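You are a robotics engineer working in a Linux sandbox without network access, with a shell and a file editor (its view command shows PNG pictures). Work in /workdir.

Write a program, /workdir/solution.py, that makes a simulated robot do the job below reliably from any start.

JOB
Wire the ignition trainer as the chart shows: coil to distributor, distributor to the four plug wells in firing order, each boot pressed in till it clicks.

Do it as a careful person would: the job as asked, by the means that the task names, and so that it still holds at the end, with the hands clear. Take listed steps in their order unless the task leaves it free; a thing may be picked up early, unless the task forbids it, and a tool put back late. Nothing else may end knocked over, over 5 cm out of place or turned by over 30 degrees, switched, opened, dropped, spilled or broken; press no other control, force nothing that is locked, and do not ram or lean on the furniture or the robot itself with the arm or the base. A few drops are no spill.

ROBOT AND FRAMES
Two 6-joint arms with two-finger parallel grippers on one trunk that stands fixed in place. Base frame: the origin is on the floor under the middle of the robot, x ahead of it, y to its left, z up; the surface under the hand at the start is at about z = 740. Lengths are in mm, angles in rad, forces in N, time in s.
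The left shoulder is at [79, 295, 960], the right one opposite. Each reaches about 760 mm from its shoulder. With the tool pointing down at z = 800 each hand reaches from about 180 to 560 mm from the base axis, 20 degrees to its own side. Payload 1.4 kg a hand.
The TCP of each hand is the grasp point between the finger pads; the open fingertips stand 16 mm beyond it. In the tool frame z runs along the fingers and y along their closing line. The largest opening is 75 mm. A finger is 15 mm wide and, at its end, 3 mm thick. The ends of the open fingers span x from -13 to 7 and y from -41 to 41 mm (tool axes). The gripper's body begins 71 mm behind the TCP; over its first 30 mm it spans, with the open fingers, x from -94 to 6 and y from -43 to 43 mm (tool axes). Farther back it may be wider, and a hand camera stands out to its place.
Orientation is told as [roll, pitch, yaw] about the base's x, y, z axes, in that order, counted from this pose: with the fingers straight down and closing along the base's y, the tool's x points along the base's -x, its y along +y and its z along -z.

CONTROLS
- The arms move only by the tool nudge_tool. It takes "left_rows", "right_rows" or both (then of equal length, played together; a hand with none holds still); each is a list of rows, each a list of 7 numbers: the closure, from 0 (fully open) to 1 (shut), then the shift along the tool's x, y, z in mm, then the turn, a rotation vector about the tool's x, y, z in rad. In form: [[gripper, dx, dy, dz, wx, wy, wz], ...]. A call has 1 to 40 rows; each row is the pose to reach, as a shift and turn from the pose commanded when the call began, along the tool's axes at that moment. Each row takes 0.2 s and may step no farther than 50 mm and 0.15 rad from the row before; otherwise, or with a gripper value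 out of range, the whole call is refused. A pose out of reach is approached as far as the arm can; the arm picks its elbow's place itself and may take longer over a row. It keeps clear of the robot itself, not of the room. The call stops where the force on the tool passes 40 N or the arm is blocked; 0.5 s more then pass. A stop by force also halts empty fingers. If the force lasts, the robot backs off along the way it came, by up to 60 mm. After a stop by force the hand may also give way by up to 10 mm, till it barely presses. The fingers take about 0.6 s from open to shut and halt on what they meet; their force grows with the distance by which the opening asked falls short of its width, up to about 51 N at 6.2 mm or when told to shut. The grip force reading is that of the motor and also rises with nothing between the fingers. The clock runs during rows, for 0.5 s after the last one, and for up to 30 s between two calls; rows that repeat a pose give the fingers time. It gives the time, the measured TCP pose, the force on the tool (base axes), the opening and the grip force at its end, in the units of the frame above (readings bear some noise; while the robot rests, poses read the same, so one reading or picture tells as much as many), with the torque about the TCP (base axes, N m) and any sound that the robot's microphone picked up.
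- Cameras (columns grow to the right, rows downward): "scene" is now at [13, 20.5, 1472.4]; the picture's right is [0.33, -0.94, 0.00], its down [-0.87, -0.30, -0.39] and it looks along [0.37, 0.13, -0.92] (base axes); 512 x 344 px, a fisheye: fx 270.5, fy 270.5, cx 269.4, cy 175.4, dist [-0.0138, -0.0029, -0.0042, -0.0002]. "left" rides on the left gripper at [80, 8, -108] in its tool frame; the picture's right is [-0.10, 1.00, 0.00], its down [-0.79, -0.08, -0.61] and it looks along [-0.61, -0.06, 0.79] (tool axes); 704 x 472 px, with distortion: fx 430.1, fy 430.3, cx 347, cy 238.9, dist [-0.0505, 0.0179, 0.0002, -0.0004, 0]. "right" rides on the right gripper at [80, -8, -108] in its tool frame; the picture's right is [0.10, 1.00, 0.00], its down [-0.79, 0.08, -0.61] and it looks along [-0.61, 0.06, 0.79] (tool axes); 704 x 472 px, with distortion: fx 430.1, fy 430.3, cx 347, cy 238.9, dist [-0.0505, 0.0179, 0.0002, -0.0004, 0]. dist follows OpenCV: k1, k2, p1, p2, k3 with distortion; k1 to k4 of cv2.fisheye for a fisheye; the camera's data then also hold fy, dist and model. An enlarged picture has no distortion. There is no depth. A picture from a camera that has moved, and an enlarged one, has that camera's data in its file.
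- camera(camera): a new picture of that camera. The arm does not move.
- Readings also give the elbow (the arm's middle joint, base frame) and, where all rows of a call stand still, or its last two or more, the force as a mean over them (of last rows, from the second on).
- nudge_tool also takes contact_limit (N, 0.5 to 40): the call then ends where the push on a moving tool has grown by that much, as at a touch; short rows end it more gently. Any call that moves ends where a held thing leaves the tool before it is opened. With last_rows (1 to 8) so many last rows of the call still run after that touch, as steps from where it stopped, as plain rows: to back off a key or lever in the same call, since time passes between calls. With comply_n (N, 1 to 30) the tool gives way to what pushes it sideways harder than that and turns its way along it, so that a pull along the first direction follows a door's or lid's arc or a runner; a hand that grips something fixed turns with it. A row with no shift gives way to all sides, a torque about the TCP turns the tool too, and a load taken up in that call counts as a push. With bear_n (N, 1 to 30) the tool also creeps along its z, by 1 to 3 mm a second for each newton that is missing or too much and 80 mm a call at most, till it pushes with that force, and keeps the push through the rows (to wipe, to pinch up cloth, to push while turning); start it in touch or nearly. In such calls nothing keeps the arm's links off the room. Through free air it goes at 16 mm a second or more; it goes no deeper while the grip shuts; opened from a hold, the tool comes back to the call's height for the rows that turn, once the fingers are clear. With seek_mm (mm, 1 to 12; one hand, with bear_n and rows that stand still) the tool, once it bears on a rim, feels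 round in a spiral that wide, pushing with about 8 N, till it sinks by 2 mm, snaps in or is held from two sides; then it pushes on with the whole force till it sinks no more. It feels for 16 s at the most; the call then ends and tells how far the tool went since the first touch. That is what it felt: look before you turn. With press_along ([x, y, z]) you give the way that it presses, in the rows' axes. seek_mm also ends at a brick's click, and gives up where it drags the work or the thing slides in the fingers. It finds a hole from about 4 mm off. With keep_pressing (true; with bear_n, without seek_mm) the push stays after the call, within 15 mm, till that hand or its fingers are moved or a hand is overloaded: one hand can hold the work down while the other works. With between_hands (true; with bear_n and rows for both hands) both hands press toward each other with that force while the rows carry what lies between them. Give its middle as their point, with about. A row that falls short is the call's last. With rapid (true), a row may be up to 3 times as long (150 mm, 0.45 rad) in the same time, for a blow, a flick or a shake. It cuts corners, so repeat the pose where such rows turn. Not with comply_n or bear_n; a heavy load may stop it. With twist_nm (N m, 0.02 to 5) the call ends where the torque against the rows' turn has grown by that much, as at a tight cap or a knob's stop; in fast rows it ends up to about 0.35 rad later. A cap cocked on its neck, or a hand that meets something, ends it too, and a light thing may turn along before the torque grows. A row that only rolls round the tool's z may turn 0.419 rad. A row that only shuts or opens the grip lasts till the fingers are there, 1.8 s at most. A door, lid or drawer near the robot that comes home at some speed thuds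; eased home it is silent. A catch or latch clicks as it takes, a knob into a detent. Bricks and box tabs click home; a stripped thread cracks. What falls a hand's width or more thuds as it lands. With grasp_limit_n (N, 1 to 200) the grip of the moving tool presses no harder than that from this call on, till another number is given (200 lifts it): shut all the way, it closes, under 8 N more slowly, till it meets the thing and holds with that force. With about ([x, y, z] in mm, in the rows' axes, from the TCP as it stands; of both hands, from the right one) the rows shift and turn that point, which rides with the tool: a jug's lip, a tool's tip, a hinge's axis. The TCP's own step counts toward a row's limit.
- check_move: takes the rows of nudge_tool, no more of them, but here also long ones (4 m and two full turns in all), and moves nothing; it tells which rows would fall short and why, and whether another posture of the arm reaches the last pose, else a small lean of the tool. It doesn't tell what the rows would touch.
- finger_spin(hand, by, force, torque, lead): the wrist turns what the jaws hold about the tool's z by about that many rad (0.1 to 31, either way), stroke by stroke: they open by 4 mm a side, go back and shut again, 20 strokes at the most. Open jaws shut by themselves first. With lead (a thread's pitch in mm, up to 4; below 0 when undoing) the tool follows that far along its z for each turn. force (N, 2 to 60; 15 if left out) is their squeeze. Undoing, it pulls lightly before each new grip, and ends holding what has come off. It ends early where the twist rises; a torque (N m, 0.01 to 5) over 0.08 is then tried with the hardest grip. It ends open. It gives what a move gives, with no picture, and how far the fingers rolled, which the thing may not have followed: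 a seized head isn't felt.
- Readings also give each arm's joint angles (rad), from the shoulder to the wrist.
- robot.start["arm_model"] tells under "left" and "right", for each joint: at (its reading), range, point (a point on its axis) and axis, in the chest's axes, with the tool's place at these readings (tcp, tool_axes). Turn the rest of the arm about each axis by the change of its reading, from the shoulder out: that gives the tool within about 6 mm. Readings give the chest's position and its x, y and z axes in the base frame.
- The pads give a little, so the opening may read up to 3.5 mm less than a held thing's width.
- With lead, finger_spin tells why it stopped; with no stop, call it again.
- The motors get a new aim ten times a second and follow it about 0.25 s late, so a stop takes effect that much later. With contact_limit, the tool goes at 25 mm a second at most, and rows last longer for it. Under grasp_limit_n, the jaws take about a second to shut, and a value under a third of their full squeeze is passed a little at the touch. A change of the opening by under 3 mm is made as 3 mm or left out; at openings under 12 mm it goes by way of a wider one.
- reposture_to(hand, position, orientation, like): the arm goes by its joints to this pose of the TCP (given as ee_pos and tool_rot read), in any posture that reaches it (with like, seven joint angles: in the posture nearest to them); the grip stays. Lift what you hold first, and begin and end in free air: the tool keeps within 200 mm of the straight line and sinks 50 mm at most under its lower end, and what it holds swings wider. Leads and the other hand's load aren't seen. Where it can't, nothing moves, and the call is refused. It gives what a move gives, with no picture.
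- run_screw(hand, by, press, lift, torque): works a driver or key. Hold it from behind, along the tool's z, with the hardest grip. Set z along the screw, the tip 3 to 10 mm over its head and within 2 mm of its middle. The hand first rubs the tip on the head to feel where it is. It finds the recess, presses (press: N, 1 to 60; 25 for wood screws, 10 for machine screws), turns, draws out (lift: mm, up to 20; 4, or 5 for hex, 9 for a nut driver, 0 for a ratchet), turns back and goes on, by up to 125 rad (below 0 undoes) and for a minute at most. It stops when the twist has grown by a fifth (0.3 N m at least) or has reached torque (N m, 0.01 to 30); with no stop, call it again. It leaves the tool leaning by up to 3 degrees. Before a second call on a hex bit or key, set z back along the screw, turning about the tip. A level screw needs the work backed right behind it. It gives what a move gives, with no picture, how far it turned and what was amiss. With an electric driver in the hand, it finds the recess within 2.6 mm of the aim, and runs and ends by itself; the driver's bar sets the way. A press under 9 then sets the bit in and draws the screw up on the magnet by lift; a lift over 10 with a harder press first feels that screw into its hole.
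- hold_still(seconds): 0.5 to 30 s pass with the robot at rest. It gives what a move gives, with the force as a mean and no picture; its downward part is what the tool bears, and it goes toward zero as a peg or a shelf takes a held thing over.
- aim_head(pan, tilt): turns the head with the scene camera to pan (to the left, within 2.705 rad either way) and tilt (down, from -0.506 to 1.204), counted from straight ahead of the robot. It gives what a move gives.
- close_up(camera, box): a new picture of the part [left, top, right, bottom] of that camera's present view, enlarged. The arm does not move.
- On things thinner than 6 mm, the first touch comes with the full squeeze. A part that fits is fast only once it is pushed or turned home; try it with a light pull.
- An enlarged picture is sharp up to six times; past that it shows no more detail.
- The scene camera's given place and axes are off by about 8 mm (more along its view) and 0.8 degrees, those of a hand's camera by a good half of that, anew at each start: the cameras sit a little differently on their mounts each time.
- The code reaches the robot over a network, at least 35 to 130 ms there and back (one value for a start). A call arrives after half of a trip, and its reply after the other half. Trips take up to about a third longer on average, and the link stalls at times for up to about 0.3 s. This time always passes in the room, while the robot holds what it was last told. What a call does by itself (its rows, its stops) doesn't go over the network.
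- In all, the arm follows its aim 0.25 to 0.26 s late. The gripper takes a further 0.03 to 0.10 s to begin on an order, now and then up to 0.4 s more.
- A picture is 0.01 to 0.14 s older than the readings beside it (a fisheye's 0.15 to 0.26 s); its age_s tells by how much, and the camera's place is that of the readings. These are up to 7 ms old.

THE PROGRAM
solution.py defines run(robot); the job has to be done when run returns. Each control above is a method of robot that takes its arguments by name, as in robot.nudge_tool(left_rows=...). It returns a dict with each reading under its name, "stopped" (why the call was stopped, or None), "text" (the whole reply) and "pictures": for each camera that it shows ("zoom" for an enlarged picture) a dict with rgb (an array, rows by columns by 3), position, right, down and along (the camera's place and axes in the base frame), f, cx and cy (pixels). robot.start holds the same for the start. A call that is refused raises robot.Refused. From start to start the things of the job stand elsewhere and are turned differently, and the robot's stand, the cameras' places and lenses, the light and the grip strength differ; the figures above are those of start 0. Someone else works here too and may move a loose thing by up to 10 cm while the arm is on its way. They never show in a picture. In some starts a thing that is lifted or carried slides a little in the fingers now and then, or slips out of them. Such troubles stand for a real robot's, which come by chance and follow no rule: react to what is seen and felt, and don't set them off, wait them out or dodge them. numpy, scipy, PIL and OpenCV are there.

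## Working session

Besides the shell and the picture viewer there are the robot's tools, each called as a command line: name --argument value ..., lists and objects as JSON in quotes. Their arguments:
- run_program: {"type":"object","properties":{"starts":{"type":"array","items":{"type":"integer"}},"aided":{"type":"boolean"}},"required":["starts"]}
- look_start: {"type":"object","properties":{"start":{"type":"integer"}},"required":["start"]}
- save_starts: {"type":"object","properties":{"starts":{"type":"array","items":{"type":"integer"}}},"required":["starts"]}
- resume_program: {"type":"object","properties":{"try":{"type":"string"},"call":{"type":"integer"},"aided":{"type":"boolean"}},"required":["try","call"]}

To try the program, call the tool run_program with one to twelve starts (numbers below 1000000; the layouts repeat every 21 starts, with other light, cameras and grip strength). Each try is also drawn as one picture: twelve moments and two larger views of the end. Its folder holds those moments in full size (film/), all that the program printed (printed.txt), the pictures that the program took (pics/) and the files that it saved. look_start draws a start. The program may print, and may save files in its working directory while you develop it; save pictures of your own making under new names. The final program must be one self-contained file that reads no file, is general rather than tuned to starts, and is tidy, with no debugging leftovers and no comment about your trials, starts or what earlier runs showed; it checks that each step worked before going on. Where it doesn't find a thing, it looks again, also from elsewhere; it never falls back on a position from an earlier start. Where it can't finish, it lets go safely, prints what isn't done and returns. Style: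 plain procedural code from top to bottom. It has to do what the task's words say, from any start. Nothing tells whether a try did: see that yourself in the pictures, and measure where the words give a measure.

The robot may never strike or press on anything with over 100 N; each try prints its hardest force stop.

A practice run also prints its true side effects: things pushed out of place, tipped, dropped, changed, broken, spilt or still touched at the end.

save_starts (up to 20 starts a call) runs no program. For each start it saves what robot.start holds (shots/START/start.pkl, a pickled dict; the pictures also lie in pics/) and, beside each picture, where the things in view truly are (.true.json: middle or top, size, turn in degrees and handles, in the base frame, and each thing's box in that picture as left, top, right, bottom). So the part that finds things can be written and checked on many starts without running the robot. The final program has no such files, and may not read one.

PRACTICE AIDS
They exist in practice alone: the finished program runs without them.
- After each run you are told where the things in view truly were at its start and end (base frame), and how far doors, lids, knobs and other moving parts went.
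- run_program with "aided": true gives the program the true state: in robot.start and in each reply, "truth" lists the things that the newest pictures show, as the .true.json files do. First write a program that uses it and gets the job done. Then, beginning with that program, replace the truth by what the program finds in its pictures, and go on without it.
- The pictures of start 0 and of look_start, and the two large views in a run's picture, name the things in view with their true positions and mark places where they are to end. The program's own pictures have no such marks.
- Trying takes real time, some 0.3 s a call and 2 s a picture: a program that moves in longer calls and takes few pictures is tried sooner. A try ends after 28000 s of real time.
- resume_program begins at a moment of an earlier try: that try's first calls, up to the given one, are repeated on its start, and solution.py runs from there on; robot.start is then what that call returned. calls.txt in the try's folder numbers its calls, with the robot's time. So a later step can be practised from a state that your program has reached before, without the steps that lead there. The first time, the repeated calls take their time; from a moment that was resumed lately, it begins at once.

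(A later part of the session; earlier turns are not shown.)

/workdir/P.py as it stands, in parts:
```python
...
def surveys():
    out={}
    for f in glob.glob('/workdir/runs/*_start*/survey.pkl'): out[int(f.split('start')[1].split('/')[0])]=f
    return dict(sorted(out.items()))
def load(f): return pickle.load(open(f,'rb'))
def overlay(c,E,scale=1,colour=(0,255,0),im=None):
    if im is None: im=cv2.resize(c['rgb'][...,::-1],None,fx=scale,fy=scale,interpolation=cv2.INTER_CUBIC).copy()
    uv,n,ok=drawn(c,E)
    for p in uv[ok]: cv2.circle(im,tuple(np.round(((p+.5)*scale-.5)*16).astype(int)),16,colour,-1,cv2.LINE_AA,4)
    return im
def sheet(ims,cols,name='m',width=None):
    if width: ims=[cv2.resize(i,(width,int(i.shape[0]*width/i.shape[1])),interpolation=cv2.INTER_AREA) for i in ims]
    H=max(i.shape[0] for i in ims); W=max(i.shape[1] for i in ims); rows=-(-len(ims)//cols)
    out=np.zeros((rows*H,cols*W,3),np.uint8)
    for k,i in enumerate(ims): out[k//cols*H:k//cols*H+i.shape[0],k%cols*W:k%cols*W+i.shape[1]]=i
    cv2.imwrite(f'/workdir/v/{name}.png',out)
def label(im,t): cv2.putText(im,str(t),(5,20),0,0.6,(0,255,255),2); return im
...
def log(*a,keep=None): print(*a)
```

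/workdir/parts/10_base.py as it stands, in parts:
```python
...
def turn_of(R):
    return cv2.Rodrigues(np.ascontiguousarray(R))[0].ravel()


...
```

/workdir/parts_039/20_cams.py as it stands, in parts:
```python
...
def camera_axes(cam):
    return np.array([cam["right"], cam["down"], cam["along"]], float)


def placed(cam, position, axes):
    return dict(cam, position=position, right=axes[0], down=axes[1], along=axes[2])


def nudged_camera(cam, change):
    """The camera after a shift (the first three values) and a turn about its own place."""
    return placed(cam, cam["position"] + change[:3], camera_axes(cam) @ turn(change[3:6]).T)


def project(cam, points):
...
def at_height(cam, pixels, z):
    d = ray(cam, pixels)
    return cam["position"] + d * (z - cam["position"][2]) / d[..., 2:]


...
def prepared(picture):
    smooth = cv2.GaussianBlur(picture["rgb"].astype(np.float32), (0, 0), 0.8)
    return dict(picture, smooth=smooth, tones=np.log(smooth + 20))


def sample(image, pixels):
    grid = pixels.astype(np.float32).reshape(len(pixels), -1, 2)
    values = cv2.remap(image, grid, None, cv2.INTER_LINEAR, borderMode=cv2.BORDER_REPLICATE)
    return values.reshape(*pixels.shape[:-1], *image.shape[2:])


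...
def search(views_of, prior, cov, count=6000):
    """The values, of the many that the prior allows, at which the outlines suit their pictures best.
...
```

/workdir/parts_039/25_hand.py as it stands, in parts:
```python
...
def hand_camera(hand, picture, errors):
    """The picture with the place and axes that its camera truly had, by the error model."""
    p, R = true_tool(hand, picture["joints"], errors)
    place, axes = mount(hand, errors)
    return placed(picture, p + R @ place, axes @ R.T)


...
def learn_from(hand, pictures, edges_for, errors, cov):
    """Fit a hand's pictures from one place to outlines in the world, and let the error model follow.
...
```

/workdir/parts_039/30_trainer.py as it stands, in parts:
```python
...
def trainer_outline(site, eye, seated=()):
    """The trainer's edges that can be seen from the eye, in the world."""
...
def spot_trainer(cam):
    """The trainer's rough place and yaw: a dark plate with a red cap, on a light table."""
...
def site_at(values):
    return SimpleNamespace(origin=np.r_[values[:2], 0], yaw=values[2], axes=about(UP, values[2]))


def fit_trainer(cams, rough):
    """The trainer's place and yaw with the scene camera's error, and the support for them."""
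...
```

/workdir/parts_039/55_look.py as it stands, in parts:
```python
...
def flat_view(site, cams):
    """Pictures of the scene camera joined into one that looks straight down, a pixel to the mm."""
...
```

View /workdir/v/m.png

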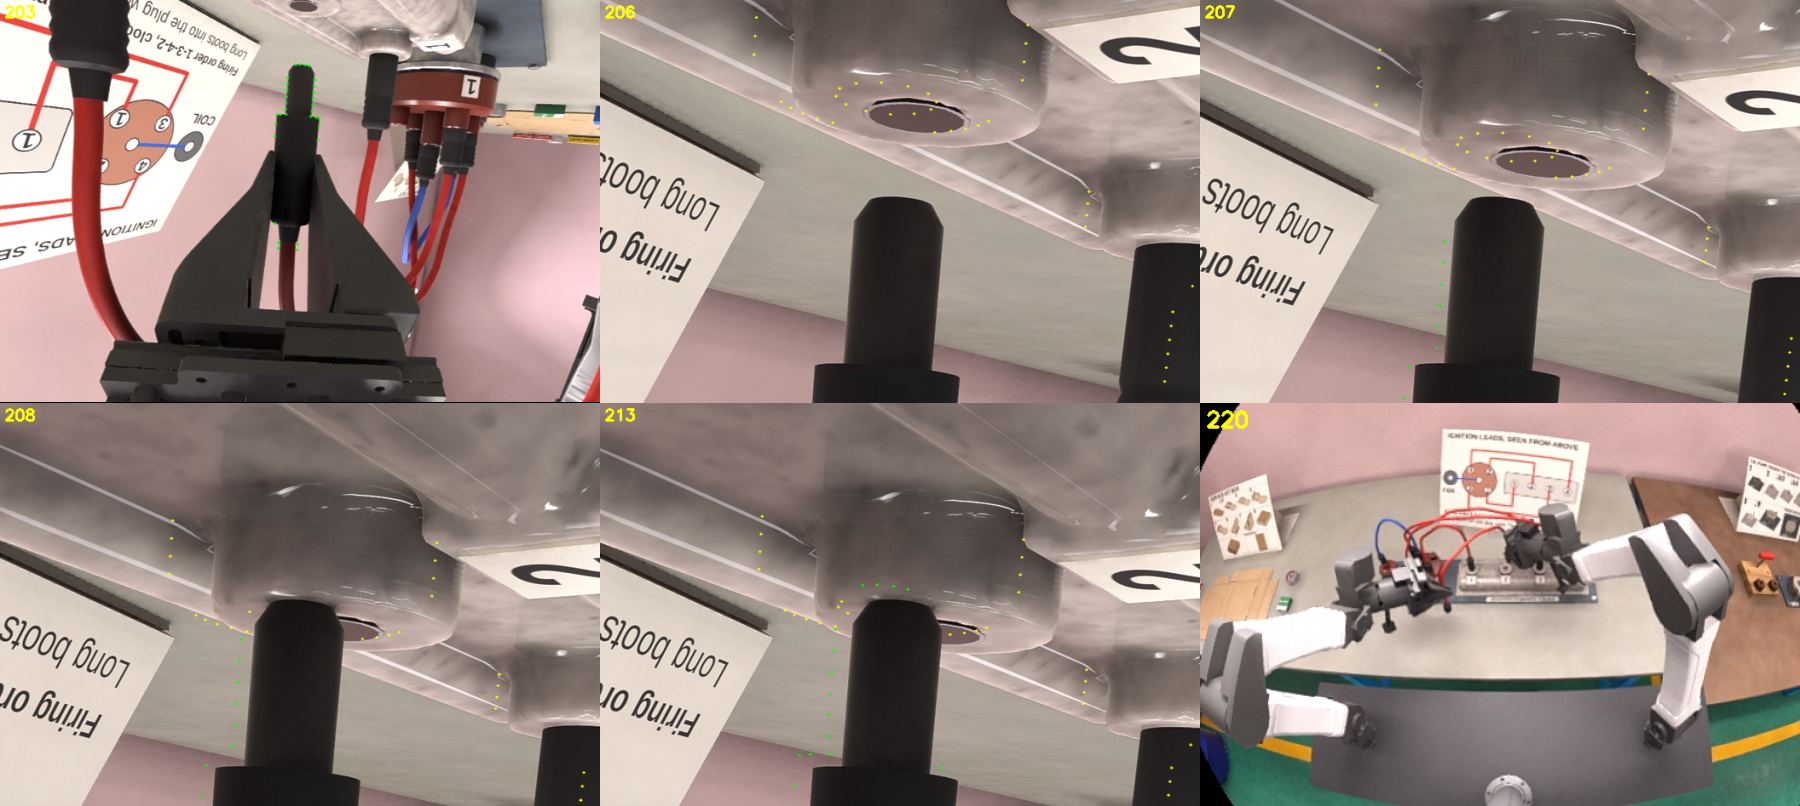

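```bash
cd /workdir; cat > s29.py <<'E'
from P import *
job=SimpleNamespace(**load('runs/039_start1/cp_frontwell2.pkl')[1]); hand='right'; arm=job.arms[hand]; job.seated=set(job.seated)
print(np.sqrt(np.diag(arm.cov)),arm.errors)
def pic(k):
    o=load(f'runs/039_start1/k{k}.pkl'); return prepared(o[0])
ims=[]
for ks in ((203,204),(205,206)):
    ps=[pic(k) for k in ks]
    c0=hand_camera(hand,ps[0],arm.errors)
    cam,errors,cov,fit=learn_from(hand,ps,lambda eye:trainer_outline(job.site,eye,job.seated),arm.errors,arm.cov)
    print(fit,cam['position']-c0['position'],np.degrees(turn_of(camera_axes(cam).T@camera_axes(c0))))
    for p in ps:
        E=trainer_outline(job.site,cam['position'],job.seated)
        im=overlay(placed(p,c0['position'],camera_axes(c0)),E,1,(0,255,0)); overlay(placed(p,cam['position'],camera_axes(cam)),E,1,(0,255,255),im); ims.append(im)
sheet(ims,2,width=800)
E
python s29.py
```

```text
[0.   0.01 0.01 0.   0.   0.   0.   0.   0.   0.   1.34 0.78 1.54 0.31 0.56 0.36 0.   0.   0.  ] [ -0.     0.02   0.01  -0.03  -0.     0.02   0.    -0.     0.01   0.    -3.76  27.66   6.76   4.43   0.83 -10.9   -0.    -0.01   0.  ]
0.502850805976916 [ 0.22 -2.02 -0.74] [-0.1   0.41  0.09]
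0.4090594134530373 [-1.5  -0.61 -0.28] [-0.06  0.53  0.02]
```

View /workdir/v/m.png

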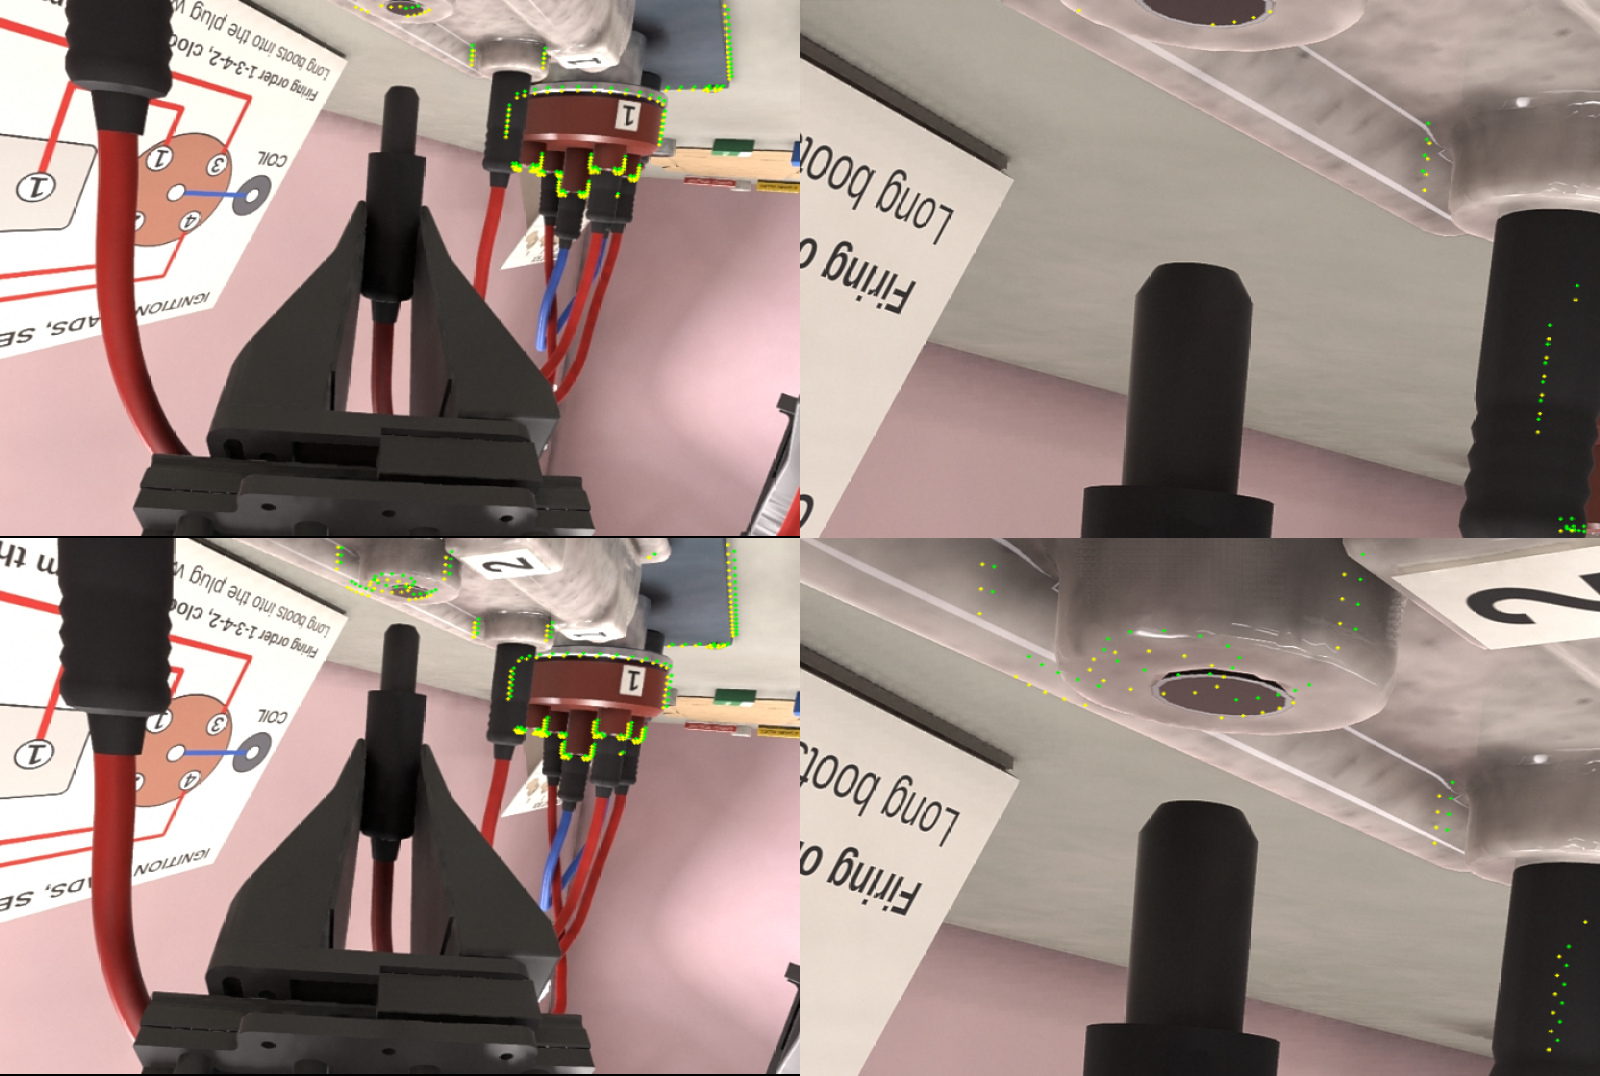

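```bash
cd /workdir; awk '$1>=322 && $1<=345' runs/039_start3/log.txt | cut -c1-150 | grep -v "aim\|option"; python - <<'E'
import glob,re,numpy as np
for f in sorted(glob.glob('/workdir/runs/039*/log.txt')):
    L=open(f).read().split('\n'); out=[]; last=None; grips={}
    for l in L:
        m=re.search(r'held (\w+) ([\d.]+) \[(.*?)\] ([\d.]+)',l)
        if m: last=(m[1],np.array(m[3].split(),float),np.radians(float(m[4])))
        m=re.search(r'grip (left|right) (\S+) (\S+)',l)
        if m: grips.setdefault(m[1],[]).append(float(m[2]))
        m=re.search(r'(\w+ ?\d?) hover',l)
        if m:
            h,t,a=last; g=t[0]/np.sin(a); s=m[1].split()[-1] if 'coil' in m[1] or 'centre' in m[1] else m[1]
            out.append(f"{s.replace(' ','')[0]+s[-1]}:{t[2]-g*np.cos(a):.0f}/{g-(39 if 'well' in s else 30):.0f}/{np.degrees(a):.0f}({','.join(f'{v:.0f}' for v in grips.pop(h,[]))})")
    print(f[-20:-8],*out)
E
python - <<'E'
import sys; sys.path.insert(0,'/workdir')
from P import *
ims=[]
for r,k in (('039_start1',239),('039_start1',240)):
    o=load(f'runs/{r}/k{k}.pkl'); ims.append(label(cv2.resize(o['rgb'][40:240,110:410,::-1],None,fx=2.5,fy=2.5,interpolation=cv2.INTER_CUBIC),k))
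sheet(ims,2)
E
```

```text
 323 back True [ 0.11 -0.89  0.54] [-0.2, 0.4, 0.0] 
 324 back True [0.35 0.53 0.11] [0.0, 0.1, -0.3] 
 325 back True [ 0.72 -0.36  1.21] [1.1, -1.2, -1.2] 
 325 STEP lead 4 [] 547.0 
 325 CHECKPOINT begin4325 
 332 survey ['l0.7:21.0', 'l0.8:41.0', 's0.8:21.0', 's0.8:41.0'] [k97]
 335 lying left 0.97 [-0.95  4.54 -0.55] [0.06 1.   0.03] [ 0.06  1.   -0.  ] [k98]
 338   ! nudge_tool stopped in row 5 (left hand): the force on the tool passed its limit at 40 N (the readings are from after the stop); the commanded
 339 at grip [-1.59  0.15 -5.79] [-0.01  0.   -0.  ] 
 340 opening 10.4 56.6 
 341 STEP lead 4 ['left'] 582.4 
 342 hoist 1.28 [ 390.45  131.78 1383.97] [0.45 0.89 0.  ] [0.99 0.15 0.08] 0.39 
s/039_start0 ce:3/5/68(3,1) cl:1/4/60(9,9) w1:10/0/61(10,12) t1:4/-0/65(4,2) w3:10/0/60(13,10) t3:3/1/64(5,3) w4:9/-1/60(10,9) t4:-1/6/64(-1,-2) w2:9/-1/60(9,10) t2:6/1/67(6)
s/039_start1 ce:10/-0/67(6,7) cl:10/-0/60(10,10) w1:9/3/61(9,11) t1:7/1/66(7,5) w3:3/2/62(3,3) t3:18/1/64(15,10) w4:9/3/59(12,9) t4:-0/1/64(-0,-2) w2:9/5/60(6,12) w2:9/5/61(9)
s/039_start3 ce:8/1/67(7,6) cl:11/0/63(11,9) w1:12/2/66(12,11) t1:9/2/67(9,9) w3:6/1/67(6,6) t3:8/4/60(11,9) w4:13/0/63(14,14) t4:10/3/60(10,10) w2:10/2/61(9,10) t2:5/3/67(5)
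s/039_start8 ce:9/-1/68(9,7) cl:10/0/62(10,9) w1:10/-1/60(3,5)
```

View /workdir/v/m.png

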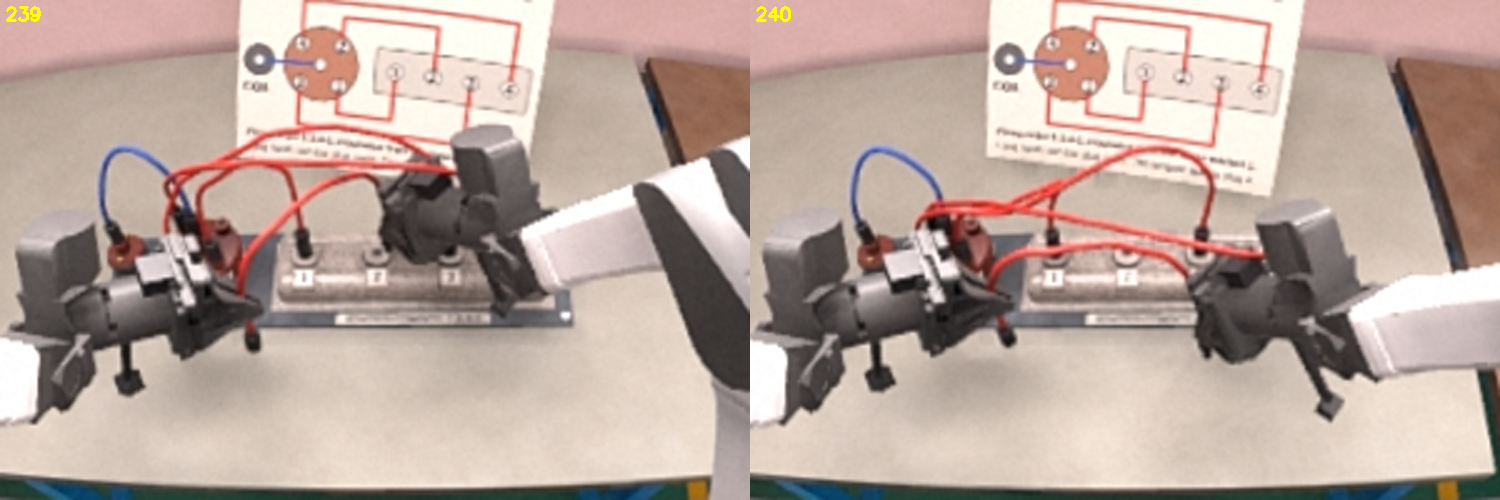

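```bash
cd /workdir
python - <<'E'
from P import *
import json
S=surveys(); ims=[]
for k in range(20):
    T=json.load(open(glob.glob(f'shots/{k}/pics/*scene*.true.json')[0]))['things']
    print(k,' '.join(f"{t['name'].split()[0][:8]}:{t['centre'][0]:.0f},{t['centre'][1]:.0f},{t['top_z']:.0f}" for t in T if 'lead' in t['name']))
views={}
for k,f in S.items():
    s=load(f); sc=prepared(s['scene']); tr=[prepared(c) for c in s['trainer']]
    v,fit=fit_trainer(tr,spot_trainer(sc)); site=site_at(v)
    view=flat_view(site,[nudged_camera(prepared(c),v[3:]) for c in s['leads']])
    views[k]=(v,[nudged_camera(c,v[3:]) for c in s['leads']])
    ims.append(label(view['rgb'][110:,:,::-1].copy(),f'{k} ({v[0]:.0f},{v[1]:.0f})'))
pickle.dump(views,open('views.pkl','wb'))
sheet(ims,2,width=900)
E
```

```text
0 blue:303,210,749 shortest:343,-200,749 short:272,0,751 long:251,-10,749 longest:216,82,749
1 blue:386,318,749 shortest:375,-79,749 short:342,118,749 long:308,80,749 longest:261,176,749
2 blue:322,165,749 shortest:348,-313,749 short:267,-119,753 long:264,-98,749 longest:237,-156,749
3 blue:365,195,749 shortest:403,-184,749 short:344,27,749 long:310,29,749 longest:263,129,749
4 blue:388,171,749 shortest:371,-234,749 short:330,-63,751 long:326,-14,749 longest:281,61,749
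5 blue:345,169,749 shortest:384,-209,749 short:361,-73,754 long:313,-45,749 longest:283,81,749
6 blue:354,230,749 shortest:337,-164,753 short:442,38,805 long:349,-67,754 longest:276,58,749
7 blue:377,31,749 shortest:407,-361,749 short:356,-83,755 long:301,-122,751 longest:292,-161,753
8 blue:427,233,749 shortest:397,-238,749 short:430,-98,757 long:358,-20,749 longest:311,57,749
9 blue:378,212,749 shortest:408,-257,749 short:349,-87,749 long:311,53,749 longest:259,19,749
10 blue:399,235,749 shortest:390,-176,749 short:354,22,749 long:304,16,749 longest:253,62,749
11 blue:374,151,749 shortest:362,-229,749 short:340,-79,749 long:311,26,749 longest:244,-29,749
12 blue:437,251,749 shortest:416,-133,749 short:413,29,753 long:362,36,749 longest:312,59,749
13 blue:401,202,749 shortest:368,-246,749 short:348,-79,749 long:316,-10,749 longest:266,-46,749
14 blue:442,176,749 shortest:405,-302,751 short:360,-109,753 long:365,35,749 longest:321,-118,749
15 blue:382,250,749 shortest:373,-185,749 short:352,106,749 long:329,1,749 longest:276,-29,749
16 blue:322,243,749 shortest:323,-194,749 short:306,-2,749 long:250,-95,749 longest:204,-35,749
17 blue:322,277,749 shortest:338,-180,749 short:301,5,752 long:265,94,753 longest:244,-6,749
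18 blue:447,284,749 shortest:408,-165,749 short:387,-7,749 long:351,26,749 longest:309,58,749
19 blue:406,299,749 shortest:369,-198,749 short:363,28,757 long:306,2,749 longest:262,88,749
```

View /workdir/v/m.png

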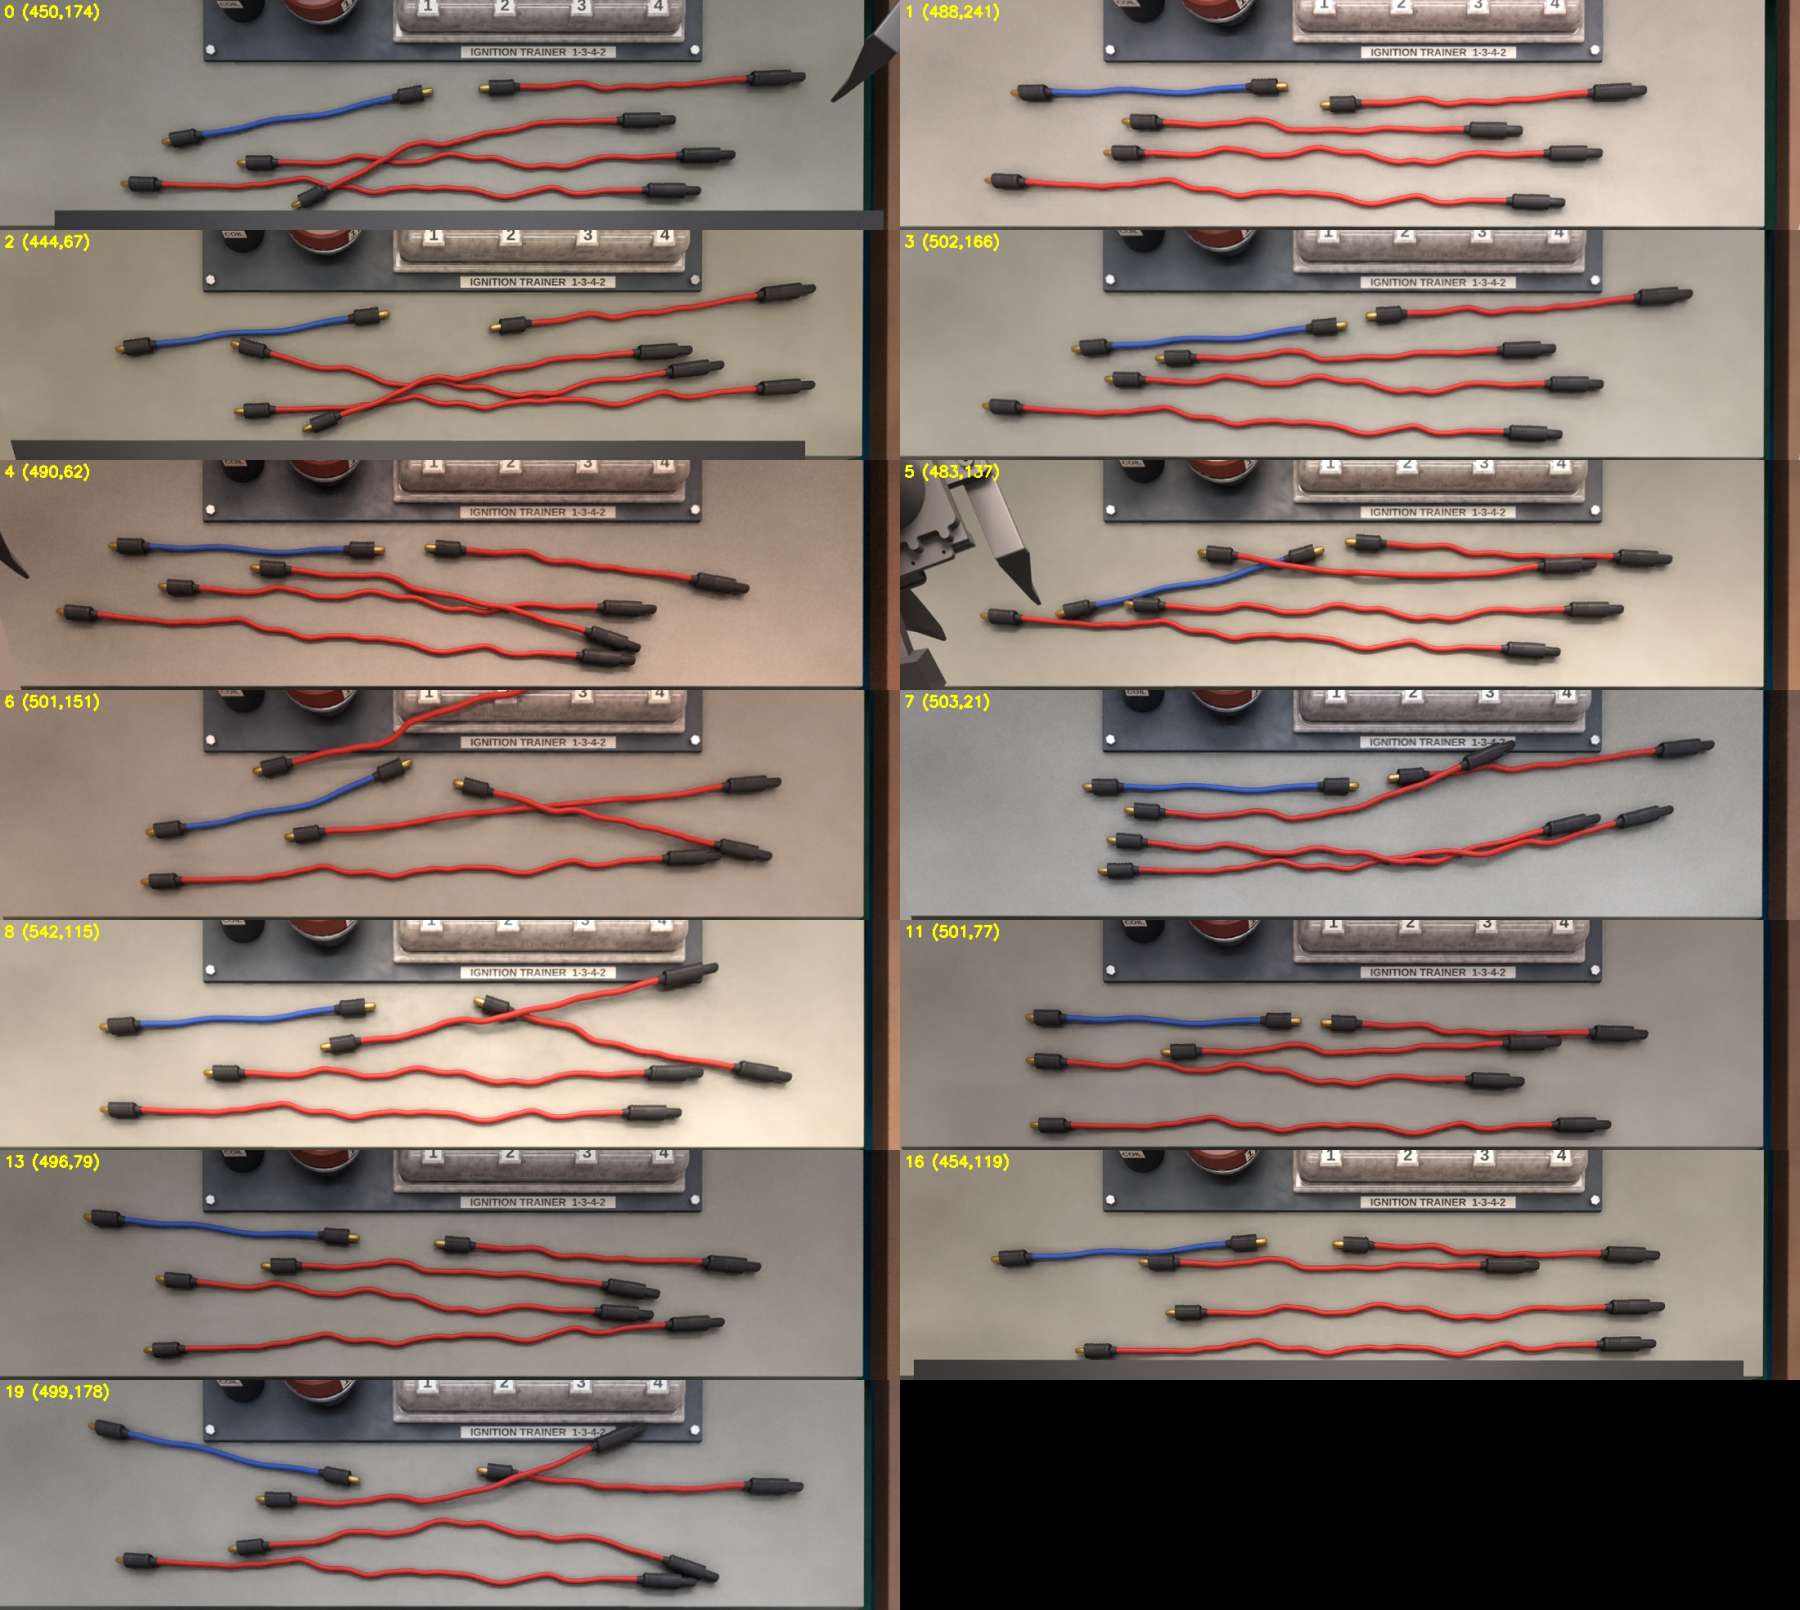

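```bash
cd /workdir; python - <<'E'
from P import *
views=load('views.pkl'); ims=[]
def crop(k,x,y,w=150,h=60,s=4):
    v,cams=views[k]; site=site_at(v); view=flat_view(site,[prepared(c) for c in cams])
    px=np.stack(np.meshgrid(x-w/2+np.arange(w*s)/s,y-h/2+np.arange(h*s)/s),-1); P=at_height(view,px,749)
    best=max(cams,key=lambda c:-abs(project(c,P[h*s//2,w*s//2])[0]-c['rgb'].shape[1]/2))
    return label(sample(best['rgb'],project(best,P))[...,::-1].copy(),k)
def at(k,X,Y):
    col=0 if X<900 else 1; return crop(k,(X-900*col)*1100/900,110+(Y%230)*1100/900)
for a in ((0,375,160),(0,325,190),(2,420,385),(2,520,395),(4,490,605),(5,1270,562),(5,1580,562),(6,555,805),(7,1445,770),(7,1300,860),(7,1420,860),(7,1550,835),(8,510,1012),(19,520,1475),(19,270,1560)):
    ims.append(at(*a))
print(views[0][1][0]['rgb'].shape,views[0][1][0]['f'])
sheet(ims,3)
E
```

```text
(512, 512, 3) 806.9
```

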